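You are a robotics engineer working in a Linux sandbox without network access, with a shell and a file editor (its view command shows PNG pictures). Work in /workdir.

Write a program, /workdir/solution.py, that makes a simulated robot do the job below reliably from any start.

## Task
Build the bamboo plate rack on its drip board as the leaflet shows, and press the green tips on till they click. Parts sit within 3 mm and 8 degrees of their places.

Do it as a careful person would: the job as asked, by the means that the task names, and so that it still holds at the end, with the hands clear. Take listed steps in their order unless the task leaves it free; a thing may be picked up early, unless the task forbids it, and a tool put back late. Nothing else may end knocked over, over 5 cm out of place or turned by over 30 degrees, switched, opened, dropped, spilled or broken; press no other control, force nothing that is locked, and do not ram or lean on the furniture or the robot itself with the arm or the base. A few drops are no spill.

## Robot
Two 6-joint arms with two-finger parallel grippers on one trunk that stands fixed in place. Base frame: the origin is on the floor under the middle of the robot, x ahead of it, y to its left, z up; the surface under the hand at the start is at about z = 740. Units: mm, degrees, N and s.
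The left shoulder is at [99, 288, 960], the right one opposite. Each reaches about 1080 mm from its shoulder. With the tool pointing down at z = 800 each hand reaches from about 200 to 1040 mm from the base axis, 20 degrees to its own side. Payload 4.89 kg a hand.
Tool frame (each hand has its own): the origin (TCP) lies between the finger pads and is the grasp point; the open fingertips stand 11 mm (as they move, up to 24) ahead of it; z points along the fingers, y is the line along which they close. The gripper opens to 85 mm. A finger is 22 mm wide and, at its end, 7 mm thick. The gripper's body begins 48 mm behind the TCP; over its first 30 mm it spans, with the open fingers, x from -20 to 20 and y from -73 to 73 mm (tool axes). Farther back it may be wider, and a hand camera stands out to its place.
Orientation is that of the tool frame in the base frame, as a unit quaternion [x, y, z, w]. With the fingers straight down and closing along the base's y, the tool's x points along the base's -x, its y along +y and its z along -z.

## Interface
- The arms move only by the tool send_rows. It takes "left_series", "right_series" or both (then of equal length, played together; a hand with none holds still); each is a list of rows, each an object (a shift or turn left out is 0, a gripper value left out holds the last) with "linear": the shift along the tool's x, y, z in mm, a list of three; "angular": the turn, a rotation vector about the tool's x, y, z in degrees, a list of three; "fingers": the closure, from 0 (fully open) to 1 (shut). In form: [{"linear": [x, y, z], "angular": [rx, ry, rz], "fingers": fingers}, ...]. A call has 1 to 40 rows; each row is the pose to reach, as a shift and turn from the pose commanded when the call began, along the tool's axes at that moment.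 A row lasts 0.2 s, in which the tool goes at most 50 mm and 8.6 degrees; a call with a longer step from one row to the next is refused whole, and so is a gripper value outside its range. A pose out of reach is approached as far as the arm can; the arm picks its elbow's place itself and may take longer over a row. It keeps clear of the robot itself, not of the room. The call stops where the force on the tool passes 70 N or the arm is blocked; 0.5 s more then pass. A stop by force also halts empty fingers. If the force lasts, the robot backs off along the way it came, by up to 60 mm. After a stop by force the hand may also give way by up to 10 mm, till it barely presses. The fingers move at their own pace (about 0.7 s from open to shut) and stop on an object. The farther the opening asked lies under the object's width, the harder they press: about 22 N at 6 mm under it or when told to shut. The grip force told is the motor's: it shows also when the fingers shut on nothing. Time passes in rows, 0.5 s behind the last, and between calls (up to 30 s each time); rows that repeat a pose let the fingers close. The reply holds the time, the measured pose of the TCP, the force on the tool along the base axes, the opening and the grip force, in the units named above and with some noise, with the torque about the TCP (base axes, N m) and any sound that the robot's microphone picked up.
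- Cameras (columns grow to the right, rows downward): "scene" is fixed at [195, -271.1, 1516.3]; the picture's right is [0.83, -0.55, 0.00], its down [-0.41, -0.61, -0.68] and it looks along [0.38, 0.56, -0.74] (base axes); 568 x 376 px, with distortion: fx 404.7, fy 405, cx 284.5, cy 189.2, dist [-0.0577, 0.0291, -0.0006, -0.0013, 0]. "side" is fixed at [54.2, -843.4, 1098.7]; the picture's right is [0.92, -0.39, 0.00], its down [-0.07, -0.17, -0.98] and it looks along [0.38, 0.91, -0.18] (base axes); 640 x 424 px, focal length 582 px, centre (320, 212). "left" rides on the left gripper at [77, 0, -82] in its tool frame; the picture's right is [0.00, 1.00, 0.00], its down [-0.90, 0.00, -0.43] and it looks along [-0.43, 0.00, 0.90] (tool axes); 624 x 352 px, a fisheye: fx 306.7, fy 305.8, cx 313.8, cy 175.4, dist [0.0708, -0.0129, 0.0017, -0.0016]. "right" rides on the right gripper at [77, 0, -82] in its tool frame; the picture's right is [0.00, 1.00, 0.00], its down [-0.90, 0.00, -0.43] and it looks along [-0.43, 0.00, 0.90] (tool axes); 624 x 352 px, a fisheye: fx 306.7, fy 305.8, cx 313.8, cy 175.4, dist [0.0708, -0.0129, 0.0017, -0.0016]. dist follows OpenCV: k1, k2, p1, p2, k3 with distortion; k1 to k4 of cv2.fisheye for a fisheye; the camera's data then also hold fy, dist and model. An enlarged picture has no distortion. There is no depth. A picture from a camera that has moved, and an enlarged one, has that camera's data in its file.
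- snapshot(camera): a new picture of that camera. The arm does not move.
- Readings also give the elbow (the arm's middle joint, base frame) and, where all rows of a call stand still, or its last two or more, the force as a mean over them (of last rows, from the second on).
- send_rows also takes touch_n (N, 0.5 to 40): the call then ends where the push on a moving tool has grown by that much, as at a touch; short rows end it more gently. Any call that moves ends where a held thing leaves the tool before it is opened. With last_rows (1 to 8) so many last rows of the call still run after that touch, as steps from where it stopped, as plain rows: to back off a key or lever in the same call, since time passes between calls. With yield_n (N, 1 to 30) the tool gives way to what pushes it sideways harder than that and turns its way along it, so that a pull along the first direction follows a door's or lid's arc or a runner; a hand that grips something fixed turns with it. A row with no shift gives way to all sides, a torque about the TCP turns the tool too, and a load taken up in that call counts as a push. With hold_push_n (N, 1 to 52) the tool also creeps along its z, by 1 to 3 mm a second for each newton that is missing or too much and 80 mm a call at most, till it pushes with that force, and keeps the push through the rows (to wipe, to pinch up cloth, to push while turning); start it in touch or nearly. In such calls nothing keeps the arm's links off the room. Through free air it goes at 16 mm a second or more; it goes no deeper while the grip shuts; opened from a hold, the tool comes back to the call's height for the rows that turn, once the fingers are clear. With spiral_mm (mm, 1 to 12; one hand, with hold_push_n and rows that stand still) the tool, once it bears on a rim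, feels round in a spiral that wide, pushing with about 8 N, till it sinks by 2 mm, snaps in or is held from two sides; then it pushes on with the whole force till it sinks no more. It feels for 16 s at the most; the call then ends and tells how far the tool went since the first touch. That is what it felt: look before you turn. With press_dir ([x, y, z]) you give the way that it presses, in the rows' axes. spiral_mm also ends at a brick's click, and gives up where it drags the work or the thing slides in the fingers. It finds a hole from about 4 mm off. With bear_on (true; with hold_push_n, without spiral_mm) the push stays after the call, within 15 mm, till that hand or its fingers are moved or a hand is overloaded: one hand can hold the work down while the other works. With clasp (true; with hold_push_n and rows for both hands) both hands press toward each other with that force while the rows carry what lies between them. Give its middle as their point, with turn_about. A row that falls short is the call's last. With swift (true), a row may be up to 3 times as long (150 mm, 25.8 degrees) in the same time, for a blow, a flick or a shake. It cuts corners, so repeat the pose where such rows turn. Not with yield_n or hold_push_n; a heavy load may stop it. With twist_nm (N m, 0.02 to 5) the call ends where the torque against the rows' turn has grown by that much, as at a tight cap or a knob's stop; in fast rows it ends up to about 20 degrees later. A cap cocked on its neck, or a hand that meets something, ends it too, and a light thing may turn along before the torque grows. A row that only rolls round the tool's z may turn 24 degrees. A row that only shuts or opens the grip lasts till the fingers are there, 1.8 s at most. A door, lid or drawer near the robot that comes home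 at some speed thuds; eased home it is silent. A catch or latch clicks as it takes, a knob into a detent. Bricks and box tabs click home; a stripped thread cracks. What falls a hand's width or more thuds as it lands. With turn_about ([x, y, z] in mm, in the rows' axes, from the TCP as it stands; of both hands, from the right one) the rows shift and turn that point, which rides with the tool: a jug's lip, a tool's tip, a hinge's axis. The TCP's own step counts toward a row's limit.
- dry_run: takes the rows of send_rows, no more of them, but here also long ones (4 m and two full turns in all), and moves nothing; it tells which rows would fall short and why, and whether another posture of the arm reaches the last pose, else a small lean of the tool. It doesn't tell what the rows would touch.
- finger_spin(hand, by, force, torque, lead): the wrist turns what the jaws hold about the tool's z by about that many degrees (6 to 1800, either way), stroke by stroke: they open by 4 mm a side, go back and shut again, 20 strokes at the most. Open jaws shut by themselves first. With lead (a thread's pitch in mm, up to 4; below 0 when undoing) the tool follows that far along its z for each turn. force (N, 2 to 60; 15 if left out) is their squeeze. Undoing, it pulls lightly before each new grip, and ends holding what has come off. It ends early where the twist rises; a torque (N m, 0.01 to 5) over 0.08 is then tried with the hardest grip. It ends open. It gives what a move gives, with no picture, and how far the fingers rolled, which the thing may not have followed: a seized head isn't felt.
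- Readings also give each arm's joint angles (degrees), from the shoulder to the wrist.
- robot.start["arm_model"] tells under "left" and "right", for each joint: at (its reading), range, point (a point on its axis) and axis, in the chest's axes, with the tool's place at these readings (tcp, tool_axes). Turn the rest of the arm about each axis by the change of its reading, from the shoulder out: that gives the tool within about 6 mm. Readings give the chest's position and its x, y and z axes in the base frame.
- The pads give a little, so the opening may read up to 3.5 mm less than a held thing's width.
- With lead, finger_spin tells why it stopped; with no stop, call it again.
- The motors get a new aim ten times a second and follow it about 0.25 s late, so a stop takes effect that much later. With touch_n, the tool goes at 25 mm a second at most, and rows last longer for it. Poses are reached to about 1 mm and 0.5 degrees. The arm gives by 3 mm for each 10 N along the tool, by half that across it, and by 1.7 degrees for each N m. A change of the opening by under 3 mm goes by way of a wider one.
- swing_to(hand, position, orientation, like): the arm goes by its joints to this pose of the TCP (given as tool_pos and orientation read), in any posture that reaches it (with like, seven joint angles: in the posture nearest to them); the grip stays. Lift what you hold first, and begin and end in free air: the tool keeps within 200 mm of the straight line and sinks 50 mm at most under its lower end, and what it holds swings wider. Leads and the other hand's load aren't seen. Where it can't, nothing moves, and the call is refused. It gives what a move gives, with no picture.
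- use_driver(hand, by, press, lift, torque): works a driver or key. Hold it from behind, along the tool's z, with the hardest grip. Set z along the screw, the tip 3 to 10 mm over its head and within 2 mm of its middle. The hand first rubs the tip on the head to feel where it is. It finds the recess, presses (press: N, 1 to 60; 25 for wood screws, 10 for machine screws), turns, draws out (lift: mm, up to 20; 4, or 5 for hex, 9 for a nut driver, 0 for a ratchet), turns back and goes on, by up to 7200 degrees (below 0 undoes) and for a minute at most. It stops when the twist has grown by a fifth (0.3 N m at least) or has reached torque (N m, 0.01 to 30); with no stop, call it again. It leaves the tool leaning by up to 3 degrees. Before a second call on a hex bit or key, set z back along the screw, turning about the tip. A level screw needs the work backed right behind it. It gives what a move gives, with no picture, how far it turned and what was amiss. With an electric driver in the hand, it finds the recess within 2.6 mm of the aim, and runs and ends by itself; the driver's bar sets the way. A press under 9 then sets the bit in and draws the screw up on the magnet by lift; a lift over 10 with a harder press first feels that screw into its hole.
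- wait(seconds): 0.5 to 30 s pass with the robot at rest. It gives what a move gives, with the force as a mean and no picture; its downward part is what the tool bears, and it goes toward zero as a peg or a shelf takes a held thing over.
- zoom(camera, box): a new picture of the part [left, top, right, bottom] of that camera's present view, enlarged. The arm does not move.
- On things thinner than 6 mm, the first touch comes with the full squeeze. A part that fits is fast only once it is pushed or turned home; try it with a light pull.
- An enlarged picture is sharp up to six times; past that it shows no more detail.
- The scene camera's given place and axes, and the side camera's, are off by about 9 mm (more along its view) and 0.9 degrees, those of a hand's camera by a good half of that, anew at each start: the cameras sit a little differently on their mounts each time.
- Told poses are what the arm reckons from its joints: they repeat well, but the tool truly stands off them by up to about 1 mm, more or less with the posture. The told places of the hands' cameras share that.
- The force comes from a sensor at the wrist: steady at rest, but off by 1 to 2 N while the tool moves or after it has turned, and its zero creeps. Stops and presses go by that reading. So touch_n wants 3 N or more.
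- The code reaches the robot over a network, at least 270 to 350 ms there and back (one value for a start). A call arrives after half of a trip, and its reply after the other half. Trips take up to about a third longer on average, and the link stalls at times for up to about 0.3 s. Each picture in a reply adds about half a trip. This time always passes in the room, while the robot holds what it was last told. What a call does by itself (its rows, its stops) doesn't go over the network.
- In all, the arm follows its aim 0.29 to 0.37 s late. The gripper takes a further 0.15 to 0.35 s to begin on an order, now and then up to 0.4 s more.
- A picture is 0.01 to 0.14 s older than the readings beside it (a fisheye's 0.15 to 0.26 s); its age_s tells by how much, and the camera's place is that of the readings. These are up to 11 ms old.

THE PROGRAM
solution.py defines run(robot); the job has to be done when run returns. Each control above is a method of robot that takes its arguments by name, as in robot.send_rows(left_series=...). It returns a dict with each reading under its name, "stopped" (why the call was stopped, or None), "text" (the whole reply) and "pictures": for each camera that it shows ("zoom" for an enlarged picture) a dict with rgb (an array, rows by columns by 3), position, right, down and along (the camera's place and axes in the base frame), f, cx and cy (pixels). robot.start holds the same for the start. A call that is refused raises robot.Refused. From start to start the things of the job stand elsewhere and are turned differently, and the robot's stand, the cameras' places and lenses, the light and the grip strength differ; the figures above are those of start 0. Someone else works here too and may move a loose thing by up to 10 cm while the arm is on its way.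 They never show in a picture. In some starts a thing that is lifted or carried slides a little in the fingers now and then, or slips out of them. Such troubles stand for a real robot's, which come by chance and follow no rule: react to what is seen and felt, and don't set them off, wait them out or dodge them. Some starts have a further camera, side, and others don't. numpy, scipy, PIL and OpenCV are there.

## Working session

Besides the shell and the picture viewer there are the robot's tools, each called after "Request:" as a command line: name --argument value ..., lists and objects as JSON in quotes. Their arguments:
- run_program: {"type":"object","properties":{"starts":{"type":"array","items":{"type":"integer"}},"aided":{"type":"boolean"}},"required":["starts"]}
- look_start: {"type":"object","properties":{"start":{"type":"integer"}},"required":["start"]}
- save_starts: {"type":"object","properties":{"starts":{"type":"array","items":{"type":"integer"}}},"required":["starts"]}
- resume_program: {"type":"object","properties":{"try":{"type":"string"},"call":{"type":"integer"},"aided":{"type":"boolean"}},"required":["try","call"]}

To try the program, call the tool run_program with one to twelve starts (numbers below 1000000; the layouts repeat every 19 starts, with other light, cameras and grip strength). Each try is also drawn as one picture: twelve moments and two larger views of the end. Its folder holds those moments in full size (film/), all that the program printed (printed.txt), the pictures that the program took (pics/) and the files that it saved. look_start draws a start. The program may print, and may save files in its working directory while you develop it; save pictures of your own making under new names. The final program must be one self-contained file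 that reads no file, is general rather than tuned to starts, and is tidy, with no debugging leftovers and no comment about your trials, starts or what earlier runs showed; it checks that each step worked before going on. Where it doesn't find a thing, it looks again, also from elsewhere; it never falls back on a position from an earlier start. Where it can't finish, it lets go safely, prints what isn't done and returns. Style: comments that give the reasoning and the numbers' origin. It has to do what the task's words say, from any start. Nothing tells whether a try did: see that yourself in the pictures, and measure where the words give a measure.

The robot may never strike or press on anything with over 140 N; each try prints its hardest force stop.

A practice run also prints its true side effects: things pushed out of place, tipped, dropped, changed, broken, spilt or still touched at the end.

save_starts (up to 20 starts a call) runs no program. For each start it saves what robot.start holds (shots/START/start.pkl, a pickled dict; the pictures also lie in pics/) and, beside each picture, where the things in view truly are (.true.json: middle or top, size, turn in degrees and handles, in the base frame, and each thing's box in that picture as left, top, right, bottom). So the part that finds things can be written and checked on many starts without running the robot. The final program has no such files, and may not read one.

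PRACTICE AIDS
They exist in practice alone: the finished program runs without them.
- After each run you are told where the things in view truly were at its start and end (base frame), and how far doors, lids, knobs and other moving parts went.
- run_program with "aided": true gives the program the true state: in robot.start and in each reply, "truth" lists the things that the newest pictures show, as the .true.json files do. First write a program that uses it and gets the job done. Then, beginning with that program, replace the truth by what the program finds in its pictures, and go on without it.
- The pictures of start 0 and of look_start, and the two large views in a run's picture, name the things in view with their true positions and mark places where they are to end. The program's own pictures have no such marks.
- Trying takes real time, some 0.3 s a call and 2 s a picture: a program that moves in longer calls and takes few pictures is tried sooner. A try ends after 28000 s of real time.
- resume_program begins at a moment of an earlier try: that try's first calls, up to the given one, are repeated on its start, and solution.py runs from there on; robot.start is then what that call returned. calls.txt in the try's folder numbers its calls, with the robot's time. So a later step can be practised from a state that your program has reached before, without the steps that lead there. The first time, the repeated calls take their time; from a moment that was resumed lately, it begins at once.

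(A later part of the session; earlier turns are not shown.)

Request:
run_program --starts '[9,114,118,120,126,115]' --aided true

```text
start 9: the program ran to its end; ended at 151 s after 74 calls; force stops 0; side effects: none; picture: runs/014_start9/film.png
truly, at the start (base frame, mm): drip board middle [713.0, 246.0, 750.0], turned -93.0 degrees; cross bar middle [695.0, 472.0, 750.0], turned -48.0 degrees; long rail middle [426.0, 436.0, 751.0], turned 74.0 degrees; cross bar middle [580.0, 466.0, 750.0], turned -83.0 degrees; long rail middle [557.0, 282.0, 751.0], turned -99.0 degrees; short peg middle [541.0, 66.0, 790.0], turned -103.0 degrees; short peg middle [531.0, 23.0, 790.0], turned -103.0 degrees; short peg middle [584.0, 56.0, 790.0], turned -103.0 degrees; short peg middle [574.0, 14.0, 790.0], turned -103.0 degrees; short peg middle [626.0, 47.0, 790.0], turned -103.0 degrees; short peg middle [617.0, 4.0, 790.0], turned -103.0 degrees; tall peg middle [669.0, 37.0, 808.0], turned -103.0 degrees; tall peg middle [659.0, -6.0, 808.0], turned -103.0 degrees; tall peg middle [712.0, 27.0, 808.0], turned -103.0 degrees; tall peg middle [702.0, -16.0, 808.0], turned -103.0 degrees; spoon pot middle [400.0, 175.0, 783.0], turned 165.0 degrees
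truly, at the end (base frame, mm): drip board middle [713.0, 246.0, 750.0], turned -93.0 degrees; cross bar middle [695.0, 472.0, 750.0], turned -48.0 degrees; long rail middle [426.0, 436.0, 751.0], turned 74.0 degrees; cross bar middle [580.0, 466.0, 750.0], turned -83.0 degrees; long rail middle [557.0, 282.0, 751.0], turned -99.0 degrees; short peg middle [541.0, 66.0, 790.0], turned -103.0 degrees; short peg middle [531.0, 23.0, 790.0], turned -103.0 degrees; short peg middle [584.0, 56.0, 790.0], turned -103.0 degrees; short peg middle [574.0, 14.0, 790.0], turned -103.0 degrees; short peg middle [626.0, 47.0, 790.0], turned -103.0 degrees; short peg middle [617.0, 4.0, 790.0], turned -103.0 degrees; tall peg middle [669.0, 37.0, 808.0], turned -103.0 degrees; tall peg middle [659.0, -6.0, 808.0], turned -103.0 degrees; tall peg middle [712.0, 27.0, 808.0], turned -103.0 degrees; tall peg middle [702.0, -16.0, 808.0], turned -103.0 degrees; spoon pot middle [400.0, 175.0, 783.0], turned 165.0 degrees
Stopped: the work place was not recognised
 real 181s cpu 19s

start 114: the program ran to its end; ended at 264 s after 122 calls; force stops 0; side effects: none; picture: runs/014_start114/film.png
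truly, at the start (base frame, mm): drip board middle [689.0, 334.0, 750.0], turned -105.0 degrees; cross bar middle [644.0, 606.0, 750.0], turned -13.0 degrees; long rail middle [439.0, 288.0, 751.0], turned -170.0 degrees; cross bar middle [544.0, 523.0, 750.0], turned 0.0 degrees; long rail middle [440.0, 99.0, 751.0], turned -145.0 degrees; short peg middle [566.0, 147.0, 790.0], turned -92.0 degrees; short peg middle [564.0, 103.0, 790.0], turned -92.0 degrees; short peg middle [610.0, 146.0, 790.0], turned -92.0 degrees; short peg middle [608.0, 102.0, 790.0], turned -92.0 degrees; short peg middle [654.0, 144.0, 790.0], turned -92.0 degrees; short peg middle [652.0, 100.0, 790.0], turned -92.0 degrees; tall peg middle [698.0, 142.0, 808.0], turned -92.0 degrees; tall peg middle [696.0, 98.0, 808.0], turned -92.0 degrees; tall peg middle [742.0, 141.0, 808.0], turned -92.0 degrees; tall peg middle [740.0, 97.0, 808.0], turned -92.0 degrees; spoon pot middle [431.0, 478.0, 783.0], turned 94.0 degrees
truly, at the end (base frame, mm): drip board middle [689.0, 334.0, 750.0], turned -105.0 degrees; cross bar middle [679.0, 295.0, 761.0], turned -15.0 degrees; long rail middle [739.0, 358.0, 762.0], turned -105.0 degrees; cross bar middle [717.0, 442.0, 761.0], turned -15.0 degrees; long rail middle [658.0, 380.0, 762.0], turned -105.0 degrees; short peg middle [566.0, 147.0, 790.0], turned -92.0 degrees; short peg middle [564.0, 103.0, 790.0], turned -92.0 degrees; short peg middle [610.0, 146.0, 790.0], turned -92.0 degrees; short peg middle [608.0, 102.0, 790.0], turned -92.0 degrees; short peg middle [654.0, 144.0, 790.0], turned -92.0 degrees; short peg middle [652.0, 100.0, 790.0], turned -92.0 degrees; tall peg middle [698.0, 142.0, 808.0], turned -92.0 degrees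; tall peg middle [696.0, 98.0, 808.0], turned -92.0 degrees; tall peg middle [742.0, 141.0, 808.0], turned -92.0 degrees; tall peg middle [740.0, 97.0, 808.0], turned -92.0 degrees; spoon pot middle [431.0, 478.0, 783.0], turned 94.0 degrees
Stopped: dev stop
 real 358s cpu 29s

start 118: the program ran to its end; ended at 325 s after 156 calls; force stops 0; side effects: none; picture: runs/014_start118/film.png
truly, at the start (base frame, mm): drip board middle [777.0, 325.0, 750.0], turned -88.0 degrees; cross bar middle [804.0, 510.0, 750.0], turned -5.0 degrees; long rail middle [521.0, 332.0, 751.0], turned 22.0 degrees; cross bar middle [974.0, 576.0, 750.0], turned 177.0 degrees; long rail middle [543.0, 477.0, 751.0], turned -5.0 degrees; short peg middle [679.0, 154.0, 790.0], turned -90.0 degrees; short peg middle [679.0, 110.0, 790.0], turned -90.0 degrees; short peg middle [723.0, 155.0, 790.0], turned -90.0 degrees; short peg middle [723.0, 111.0, 790.0], turned -90.0 degrees; short peg middle [767.0, 155.0, 790.0], turned -90.0 degrees; short peg middle [767.0, 111.0, 790.0], turned -90.0 degrees; tall peg middle [811.0, 155.0, 808.0], turned -90.0 degrees; tall peg middle [811.0, 111.0, 808.0], turned -90.0 degrees; tall peg middle [855.0, 155.0, 808.0], turned -90.0 degrees; tall peg middle [855.0, 111.0, 808.0], turned -90.0 degrees; spoon pot middle [604.0, 568.0, 783.0], turned 128.0 degrees
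truly, at the end (base frame, mm): drip board middle [777.0, 325.0, 750.0], turned -88.0 degrees; cross bar middle [774.0, 437.0, 761.0], turned 2.0 degrees; long rail middle [735.0, 360.0, 762.0], turned 92.0 degrees; cross bar middle [779.0, 285.0, 761.0], turned -178.0 degrees; long rail middle [818.0, 363.0, 762.0], turned -88.0 degrees; short peg middle [679.0, 154.0, 790.0], turned -90.0 degrees; short peg middle [679.0, 110.0, 790.0], turned -90.0 degrees; short peg middle [723.0, 155.0, 790.0], turned -90.0 degrees; short peg middle [723.0, 111.0, 790.0], turned -90.0 degrees; short peg middle [767.0, 155.0, 790.0], turned -90.0 degrees; short peg middle [767.0, 111.0, 790.0], turned -90.0 degrees; tall peg middle [811.0, 155.0, 808.0], turned -90.0 degrees; tall peg middle [811.0, 111.0, 808.0], turned -90.0 degrees; tall peg middle [855.0, 155.0, 808.0], turned -90.0 degrees; tall peg middle [855.0, 111.0, 808.0], turned -90.0 degrees; spoon pot middle [604.0, 568.0, 783.0], turned 128.0 degrees
the cross bar is not where it was
Stopped: dev stop
 real 415s cpu 48s

start 120: the program ran to its end; ended at 282 s after 138 calls; force stops 0; side effects: none; picture: runs/014_start120/film.png
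truly, at the start (base frame, mm): drip board middle [713.0, 265.0, 750.0], turned -89.0 degrees; cross bar middle [707.0, 437.0, 750.0], turned 7.0 degrees; long rail middle [559.0, 306.0, 751.0], turned -90.0 degrees; cross bar middle [915.0, 499.0, 750.0], turned 143.0 degrees; long rail middle [476.0, 372.0, 751.0], turned 101.0 degrees; short peg middle [638.0, 82.0, 790.0], turned -103.0 degrees; short peg middle [628.0, 39.0, 790.0], turned -103.0 degrees; short peg middle [680.0, 72.0, 790.0], turned -103.0 degrees; short peg middle [670.0, 29.0, 790.0], turned -103.0 degrees; short peg middle [723.0, 62.0, 790.0], turned -103.0 degrees; short peg middle [713.0, 19.0, 790.0], turned -103.0 degrees; tall peg middle [766.0, 52.0, 808.0], turned -103.0 degrees; tall peg middle [756.0, 9.0, 808.0], turned -103.0 degrees; tall peg middle [809.0, 42.0, 808.0], turned -103.0 degrees; tall peg middle [799.0, 0.0, 808.0], turned -103.0 degrees; spoon pot middle [617.0, 524.0, 783.0], turned 43.0 degrees
truly, at the end (base frame, mm): drip board middle [713.0, 265.0, 750.0], turned -89.0 degrees; cross bar middle [711.0, 376.0, 761.0], turned 1.0 degrees; long rail middle [754.0, 301.0, 762.0], turned -89.0 degrees; cross bar middle [714.0, 225.0, 761.0], turned -179.0 degrees; long rail middle [671.0, 299.0, 762.0], turned 91.0 degrees; short peg middle [638.0, 82.0, 790.0], turned -103.0 degrees; short peg middle [628.0, 39.0, 790.0], turned -103.0 degrees; short peg middle [680.0, 72.0, 790.0], turned -103.0 degrees; short peg middle [670.0, 29.0, 790.0], turned -103.0 degrees; short peg middle [723.0, 62.0, 790.0], turned -103.0 degrees; short peg middle [713.0, 19.0, 790.0], turned -103.0 degrees; tall peg middle [766.0, 52.0, 808.0], turned -103.0 degrees; tall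 peg middle [756.0, 9.0, 808.0], turned -103.0 degrees; tall peg middle [809.0, 42.0, 808.0], turned -103.0 degrees; tall peg middle [799.0, 0.0, 808.0], turned -103.0 degrees; spoon pot middle [617.0, 524.0, 783.0], turned 43.0 degrees
the place of the cross bar was not where it had been
Stopped: dev stop
 real 386s cpu 32s

start 126: the program ran to its end; ended at 330 s after 168 calls; force stops 0; side effects: none; picture: runs/014_start126/film.png
truly, at the start (base frame, mm): drip board middle [661.0, 366.0, 750.0], turned 88.0 degrees; cross bar middle [792.0, 259.0, 750.0], turned -84.0 degrees; long rail middle [529.0, 385.0, 751.0], turned -103.0 degrees; cross bar middle [644.0, 615.0, 750.0], turned 168.0 degrees; long rail middle [372.0, 468.0, 751.0], turned 100.0 degrees; short peg middle [577.0, 137.0, 790.0], turned -90.0 degrees; short peg middle [577.0, 93.0, 790.0], turned -90.0 degrees; short peg middle [621.0, 137.0, 790.0], turned -90.0 degrees; short peg middle [621.0, 93.0, 790.0], turned -90.0 degrees; short peg middle [665.0, 137.0, 790.0], turned -90.0 degrees; short peg middle [665.0, 93.0, 790.0], turned -90.0 degrees; tall peg middle [709.0, 137.0, 808.0], turned -90.0 degrees; tall peg middle [709.0, 93.0, 808.0], turned -90.0 degrees; tall peg middle [753.0, 137.0, 808.0], turned -90.0 degrees; tall peg middle [753.0, 93.0, 808.0], turned -90.0 degrees; spoon pot middle [468.0, 602.0, 783.0], turned 106.0 degrees
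truly, at the end (base frame, mm): drip board middle [661.0, 366.0, 750.0], turned 88.0 degrees; cross bar middle [656.0, 253.0, 761.0], turned -2.0 degrees; long rail middle [617.0, 331.0, 762.0], turned -92.0 degrees; cross bar middle [662.0, 405.0, 761.0], turned 178.0 degrees; long rail middle [701.0, 328.0, 762.0], turned 88.0 degrees; short peg middle [577.0, 137.0, 790.0], turned -90.0 degrees; short peg middle [577.0, 93.0, 790.0], turned -90.0 degrees; short peg middle [621.0, 137.0, 790.0], turned -90.0 degrees; short peg middle [621.0, 93.0, 790.0], turned -90.0 degrees; short peg middle [665.0, 137.0, 790.0], turned -90.0 degrees; short peg middle [665.0, 93.0, 790.0], turned -90.0 degrees; tall peg middle [709.0, 137.0, 808.0], turned -90.0 degrees; tall peg middle [709.0, 93.0, 808.0], turned -90.0 degrees; tall peg middle [753.0, 137.0, 808.0], turned -90.0 degrees; tall peg middle [753.0, 93.0, 808.0], turned -90.0 degrees; spoon pot middle [468.0, 602.0, 783.0], turned 106.0 degrees
the place of the cross bar was not where it had been
the place of the cross bar was not where it had been
stopped in row 9 (left hand): the held thing left the tool
Stopped: dev stop
 real 452s cpu 49s

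start 115: the program ran to its end; ended at 167 s after 86 calls; force stops 0; side effects: none; picture: runs/014_start115/film.png
truly, at the start (base frame, mm): drip board middle [743.0, 241.0, 750.0], turned -87.0 degrees; cross bar middle [759.0, 463.0, 750.0], turned 105.0 degrees; long rail middle [711.0, -67.0, 751.0], turned 172.0 degrees; cross bar middle [406.0, 407.0, 750.0], turned 171.0 degrees; long rail middle [602.0, 209.0, 751.0], turned -93.0 degrees; short peg middle [587.0, 38.0, 790.0], turned -92.0 degrees; short peg middle [586.0, -6.0, 790.0], turned -92.0 degrees; short peg middle [631.0, 36.0, 790.0], turned -92.0 degrees; short peg middle [630.0, -8.0, 790.0], turned -92.0 degrees; short peg middle [675.0, 35.0, 790.0], turned -92.0 degrees; short peg middle [674.0, -9.0, 790.0], turned -92.0 degrees; tall peg middle [719.0, 33.0, 808.0], turned -92.0 degrees; tall peg middle [718.0, -11.0, 808.0], turned -92.0 degrees; tall peg middle [763.0, 31.0, 808.0], turned -92.0 degrees; tall peg middle [762.0, -12.0, 808.0], turned -92.0 degrees; spoon pot middle [517.0, 341.0, 783.0], turned 177.0 degrees
truly, at the end (base frame, mm): drip board middle [743.0, 241.0, 750.0], turned -87.0 degrees; cross bar middle [759.0, 463.0, 750.0], turned 105.0 degrees; long rail middle [711.0, -67.0, 751.0], turned 172.0 degrees; cross bar middle [406.0, 407.0, 750.0], turned 171.0 degrees; long rail middle [602.0, 209.0, 751.0], turned -93.0 degrees; short peg middle [587.0, 38.0, 790.0], turned -92.0 degrees; short peg middle [586.0, -6.0, 790.0], turned -92.0 degrees; short peg middle [631.0, 36.0, 790.0], turned -92.0 degrees; short peg middle [630.0, -8.0, 790.0], turned -92.0 degrees; short peg middle [675.0, 35.0, 790.0], turned -92.0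 degrees; short peg middle [674.0, -9.0, 790.0], turned -92.0 degrees; tall peg middle [719.0, 33.0, 808.0], turned -92.0 degrees; tall peg middle [718.0, -11.0, 808.0], turned -92.0 degrees; tall peg middle [763.0, 31.0, 808.0], turned -92.0 degrees; tall peg middle [762.0, -12.0, 808.0], turned -92.0 degrees; spoon pot middle [517.0, 341.0, 783.0], turned 177.0 degrees
Stopped: the work place was not recognised
 real 206s cpu 18s
```

```bash
cd /workdir && wc -l src/*.py dev/*.py && ls runs | tail -20
```

```text
   303 src/a_geom.py
   449 src/b_vision.py
   212 src/c_arm.py
   334 src/d_job.py
   507 src/e_build.py
    61 dev/base.py
    13 dev/cal0.py
    52 dev/cal1.py
    98 dev/debug.py
     5 dev/dump.py
     9 dev/ed.py
    21 dev/exp1.py
    38 dev/meas.py
    13 dev/mont.py
    29 dev/off.py
     1 dev/stop4.py
    21 dev/t1.py
    28 dev/t2.py
     6 dev/t3.py
    16 dev/t4.py
    45 dev/t5.py
    15 dev/tile.py
    13 dev/tr.py
    14 dev/tr2.py
    11 dev/v1.py
    31 dev/v2.py
     1 dev/x.py
  2346 total
006_start12
006_start2
006_start4
006_start6
007_start16
008_start9
009_start9
010_start28
010_start47
011_start16
011_start28
012_start28
013_start16
013_start28
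014_start114
014_start115
014_start118
014_start120
014_start126
014_start9
```

```bash
cd /workdir && cat src/a_geom.py
```

```text
"""Builds the bamboo plate rack on its drip board, in the leaflet's order.

The left hand does all the work. Its camera is calibrated first; then each part is found,
gripped, measured in the fingers, set over its measured place, felt home and checked.
Units are mm, degrees and N. A pose is a 4 x 4 matrix; a part's origin is the middle of its foot.
"""
import collections
import contextlib
import functools
import itertools

import cv2
import numpy as np
from numpy.linalg import inv, norm
from scipy.optimize import least_squares
from scipy.spatial.transform import Rotation

X, Y, Z = np.eye(3)


# ---------------------------------------------------------------- poses

def pose(place=(0, 0, 0), turn=(0, 0, 0)):
    """A pose from a place and a rotation vector."""
    T = np.eye(4)
    T[:3, :3] = cv2.Rodrigues(np.radians(np.asarray(turn, float)))[0]
    T[:3, 3] = place
    return T


def shift(x=0.0, y=0.0, z=0.0):
    return pose((x, y, z))


def spin(axis, angle):
    return pose(turn=axis * angle)


def turn_of(T):
    return Rotation.from_matrix(T[:3, :3]).as_rotvec(degrees=True)


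def carry(T, points):
    return np.asarray(points, float) @ T[:3, :3].T + T[:3, 3]


def unit(v):
    return v / np.maximum(norm(v, axis=-1, keepdims=True), 1e-9)


def heading(v):
    return np.degrees(np.arctan2(v[1], v[0]))


def angle_between(a, b):
    return np.degrees(np.arccos(np.clip(unit(a) @ unit(b), -1, 1)))


def wrap(angle):
    return (angle + 180) % 360 - 180


def span(reach, step):
    """Values from -reach to reach, with 0 among them."""
    return np.linspace(-reach, reach, 2 * int(np.ceil(reach / step)) + 1)


# ---------------------------------------------------------------- shapes
# An edge is sampled as rows of six numbers: a point and the edge's direction there.

def circle(middle, radius, count=24):
    a = np.linspace(0, 2 * np.pi, count, endpoint=False)
    out = np.c_[np.cos(a), np.sin(a), 0 * a]
    return np.c_[middle + radius * out, np.cross(Z, out)]


def segment(a, b, step):
    a, b = np.array(a, float), np.array(b, float)
    count = max(1, round(norm(b - a) / step))
    along = (np.arange(count)[:, None] + 0.5) / count
    return np.c_[a + along * (b - a), np.tile(unit(b - a), (count, 1))]


def rectangle(half_x, half_y, z, corner, step):
    """The straight parts of a rectangle with rounded corners."""
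    x, y = half_x - corner, half_y - corner
    return np.vstack([segment((-x, s * half_y, z), (x, s * half_y, z), step) for s in (-1, 1)]
                     + [segment((s * half_x, -y, z), (s * half_x, y, z), step) for s in (-1, 1)])


def prism(half_side):
    """The edges of a beam 18 wide, from the corners (x, z) of one half of its side."""
    side = half_side + [(-x, z) for x, z in half_side[::-1]]
    return np.vstack([segment((x, -9, z), (x, 9, z), 3) for x, z in side]
                     + [segment((a[0], y, a[1]), (b[0], y, b[1]), 4)
                        for a, b in zip(side, side[1:] + side[:1]) for y in (-9, 9)])


class Boxes:
    """A solid of boxes (x0, x1, y0, y1, z0, z1), with the edges that show well in a picture."""

    def __init__(self, boxes, edges=()):
        boxes = np.array(boxes, float).reshape(-1, 3, 2)
        self.low, self.high = boxes.min(2), boxes.max(2)
        self.bounds = self.low.min(0), self.high.max(0)
        self.lines = np.vstack([np.zeros((0, 6)), *edges])

    def distance(self, points):
        out = np.maximum(self.low - points[..., None, :], points[..., None, :] - self.high)
        return (norm(np.maximum(out, 0), axis=-1) + np.minimum(out.max(-1), 0)).min(-1)

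    def edges(self, eye):
        return self.lines

    @functools.lru_cache(64)
    def skin(self, step=9.0):
        """Points all over the surface, closer together than a peg is thick."""
        points = []
        for low, high in zip(self.low, self.high):
            axes = [np.linspace(a, b, int(np.ceil((b - a) / step)) + 1) for a, b in zip(low, high)]
            grid = np.stack(np.meshgrid(*axes), -1).reshape(-1, 3)
            points.append(grid[((grid == low) | (grid == high)).any(1)])
        return np.vstack(points)


class Turned:
    """A solid turned about z, given by (z, radius) from its foot to its top."""

    def __init__(self, profile, edges=()):
        self.z, self.r = np.array(profile, float).T
        radius = self.r.max()
        self.bounds = np.array([-radius, -radius, 0]), np.array([radius, radius, self.z[-1]])
        self.lines = np.vstack([np.zeros((0, 6)), *edges])
        # Outward normals (radial, z) of the foot, of each cone between two rims, and of the top.
        cones = unit(np.c_[np.diff(self.z), -np.diff(self.r)])
        self.normals = np.vstack([(0, -1), cones, (0, 1)])

    def distance(self, points):
        z = points[..., 2]
        side = np.hypot(points[..., 0], points[..., 1]) - np.interp(z, self.z, self.r)
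        end = np.maximum(-z, z - self.z[-1])
        outside = np.hypot(np.maximum(side, 0), np.maximum(end, 0))
        return outside + np.minimum(np.maximum(side, end), 0)

    def edges(self, eye):
        """The outline as seen from eye, and the rims that are creased enough to show."""
        lines = [self.lines]
        for i, (z, r) in enumerate(zip(self.z, self.r)):
            rim = circle(z * Z, r, 24 if r < 15 else 60)
            sight = eye - rim[:, :3]
            outward = (sight[:, :2] * rim[:, :2]).sum(1) / r
            below, above = (np.c_[outward, sight[:, 2]] @ self.normals[i:i + 2].T > 0).T
            creased = self.normals[i] @ self.normals[i + 1] < 0.75
            lines.append(rim[below | above if creased else below ^ above])
        for i, (radial, upward) in enumerate(self.normals[1:-1]):
            # A cone's outline runs where its normal is square to the line of sight.
            cosine = ((radial * self.r[i] + upward * (self.z[i] - eye[2]))
                      / max(radial * norm(eye[:2]), 1e-9))
            if abs(cosine) < 1 and self.z[i + 1] - self.z[i] > 1:
                for a in np.radians(heading(eye)) + np.arccos(cosine) * np.array([-1, 1]):
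                    ends = [(self.r[k] * np.cos(a), self.r[k] * np.sin(a), self.z[k])
                            for k in (i, i + 1)]
                    lines.append(segment(*ends, max(1.2, (self.z[i + 1] - self.z[i]) / 24)))
        return np.vstack(lines)

    @functools.lru_cache(64)
    def skin(self, step=9.0):
        heights = np.r_[self.z, np.arange(step, self.z[-1], step)]
        return np.vstack([circle(z * Z, r, max(6, int(r)))[:, :3]
                          for z, r in zip(heights, np.interp(heights, self.z, self.r))])


class Body:
    """A thing in the room: its shape and where it is believed to be."""

    def __init__(self, name, shape, at):
        self.name, self.shape, self.at = name, shape, at

    @property
    def middle(self):
        return carry(self.at, np.add(*self.shape.bounds) / 2)

    @property
    def skin(self):
        return carry(self.at, self.shape.skin())

    def distance(self, points, far=40.0):
        """Distance of each point from the surface, negative inside, and far at the most."""
        local = (points - self.at[:3, 3]) @ self.at[:3, :3]
        low, high = self.shape.bounds
        near = ((local > low - far) & (local < high + far)).all(-1)
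        result = np.full(near.shape, far)
        if near.any():
            result[near] = np.minimum(self.shape.distance(local[near]), far)
        return result


# The kit's dimensions, measured in close-up pictures. All holes are 8.4 wide, for tenons and
# pins of 8; the half-laps are 18.6 wide, for wood of 18.
HOLE_RADIUS = 4.2
BAR_HOLES = np.array([(-42, 0, 10), (-17, 0, 20), (17, 0, 20), (42, 0, 10)], float)
RAIL_HOLES = np.array([(38 * k, 0, 22) for k in range(-2, 3)], float)
HOLES = {'long rail': RAIL_HOLES, 'cross bar': BAR_HOLES}
BOARD_TOP = 10.5
PIN_ROWS = (-112.4, 39.6)      # along the board, from its middle toward the ring
RING_AT = 101.5
PEG_PITCH = 44.0               # in the block that the pegs come in
BLOCK_TOP = 24.0
TENON = {'short peg': 14.0, 'tall peg': 20.0}

HOLE = Boxes([(-5, 5, -5, 5, -1, 0)], [circle(0 * Z, HOLE_RADIUS)])
BAR_BOXES = [(-65, 65, -9, 9, 0, 10), (-32.7, 32.7, -9, 9, 0, 20),
             (-65, -51.3, -9, 9, 0, 20), (51.3, 65, -9, 9, 0, 20)]
RAIL_BOXES = [(-98, 98, -9, 9, 10, 22), (-66.7, 66.7, -9, 9, 0, 22),
              (-98, -85.3, -9, 9, 0, 22), (85.3, 98, -9, 9, 0, 22)]
BAR = Boxes(BAR_BOXES, [circle(hole, HOLE_RADIUS) for hole in BAR_HOLES])
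RAIL = Boxes(RAIL_BOXES, [circle(hole, HOLE_RADIUS) for hole in RAIL_HOLES])
SHORT_PEG = Turned([(0, 2.8), (1.2, 4), (13.99, 4), (14, 6), (77.5, 6), (80, 5)])
TALL_PEG = Turned([(0, 2.8), (1.2, 4), (19.99, 4), (20, 6), (120, 6), (120.01, 4), (126.6, 4),
                   (128, 2.8)])
TIP = Turned([(0, 8.5), (13, 8.5), (16.5, 7)], [circle(0 * Z, HOLE_RADIUS)])
POT = Turned([(0, 28), (85, 28)], [circle(85 * Z, 25, 60)])
PIN = Turned([(0, 4), (7.5, 4), (9, 2.8)])
RING = Turned([(0, 32), (9, 32)], [circle(9 * Z, 29, 60)])
BOARD = Boxes([(-138, 138, -75, 75, 0, BOARD_TOP)], [rectangle(138, 75, BOARD_TOP, 18, 5)])
BLOCK = Boxes([(-103, 103, -36, 36, 0, BLOCK_TOP)], [rectangle(103, 36, BLOCK_TOP, 6, 5)])
# The leaflet lies in its own x-y plane, from its lower edge up; it leans back by 30 degrees.
LEAFLET = Boxes([(0, 306, -213, 213, -8, 0)],
                [segment((0, -210, 0), (0, 210, 0), 8)]
                + [segment((5, y, 0), (150, y, 0), 6) for y in (-212, 212)])
LEAFLET_LEAN = shift(z=2) @ spin(Y, -60)
MAT = Boxes([(-174, 174, -299, 299, 0, 0)], [rectangle(174, 299, 0, 25, 8)])

SHAPES = {'cross bar': BAR, 'long rail': RAIL, 'short peg': SHORT_PEG, 'tall peg': TALL_PEG,
          'tip': TIP, 'spoon pot': POT}
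# An upright beam is measured best by its holes alone; lying any other way it needs all its edges.
OUTLINED = {**SHAPES, 'cross bar': Boxes(BAR_BOXES, [
    BAR.lines, prism([(32.7, 20), (32.7, 10), (51.3, 10), (51.3, 20), (65, 20), (65, 0)]),
    *(circle(x * X, HOLE_RADIUS) for x in BAR_HOLES[:, 0])]), 'long rail': Boxes(RAIL_BOXES, [
        RAIL.lines, prism([(66.7, 0), (66.7, 10), (85.3, 10), (85.3, 0), (98, 0), (98, 22)]),
        *(circle(x * X + 10 * Z, HOLE_RADIUS) for x in (-76, 76))])}
COUNTS = {'cross bar': 2, 'long rail': 2, 'short peg': 6, 'tall peg': 4, 'tip': 4, 'spoon pot': 1}


def part(name, at):
    return Body(name, (SHAPES if at[2, 2] > 0.9 else OUTLINED)[name], at)


def resting_poses(name):
    """The poses in which a part can lie on a level surface, in groups: upright, a quarter turn
    of the gripping hand from that, and two such turns from it. A peg cannot stand by itself."""
    if name in HOLES:
        groups = [[0 * X], [90 * Y, -90 * Y], [90 * X, -90 * X, 180 * X]]
    else:
        groups = [[90 * Y]] if name in TENON else [[0 * X], [90 * Y], [180 * Y]]
    low, high = SHAPES[name].bounds
    return [[shift(z=abs(pose(turn=turn)[2, :3]) @ (high - low) / 2) @ pose(turn=turn) @ pose(-(low + high) / 2)
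             for turn in group] for group in groups]


def board_set(at):
    """The drip board, its ring and its four pins."""
    return ([Body('board', BOARD, at), Body('ring', RING, at @ shift(RING_AT, 0, BOARD_TOP))]
            + [Body('pin', PIN, at @ shift(x, y, BOARD_TOP)) for x in PIN_ROWS for y in (-17, 17)])


def block_set(at):
    """The peg block and its pegs, which stand on their shoulders in two rows."""
    names = ['short peg'] * 3 + ['tall peg'] * 2
    return [Body('block', BLOCK, at)] + [
        part(name, at @ shift((k - 2) * PEG_PITCH, side * PEG_PITCH / 2, BLOCK_TOP - TENON[name]))
        for k, name in enumerate(names) for side in (1, -1)]


def fingertip(gap):
    """How far the fingertips stand ahead of the TCP: they swing on links of 57 mm,
    from 24 mm when shut to 11 mm when open."""
    return 24 - 57 + np.sqrt(57 ** 2 - (gap / 2 - 6) ** 2)


def hand_shape(gap):
    """The gripper in the tool frame, from side views of it."""
    g, tip = gap / 2, fingertip(gap)
    knuckle = 63 + gap / 8
    boxes = [(-20, 20, -42, 42, -100, -48),       # palm
             (-38, 38, -27, 27, -200, -98), (-27, 27, -38, 38, -200, -98),    # round body
             (-55, -30, -18, 18, -120, -80),      # box on its back
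             (64, 99, -13, 13, -113, -80), (38, 70, -6, 6, -125, -100)]       # camera and stalk
    for s in (-1, 1):
        boxes += [(-11, 11, s * g, s * (g + 7), tip - 38, tip),               # pad
                  (-8, 8, s * g, s * (g + 13), tip - 42, tip - 6),            # finger
                  (-14, 14, s * g, s * (g + 31), tip - 58, tip - 41),         # its joint
                  (-20, 20, s * g, s * (g + 31 + knuckle) / 2, -55, tip - 52),
                  (-20, 20, s * 20, s * knuckle, -92, -52)]
    return Boxes(boxes)


@functools.cache
def hand_skin(gap):
    """Points on the gripper, each with the room that it is to keep: 2 mm for the fingers, which
    are placed by sight, and 6 mm for the rest."""
    skin = hand_shape(gap).skin()
    return np.c_[skin, np.where(skin[:, 2] > fingertip(gap) - 40, 2, 6)]
```

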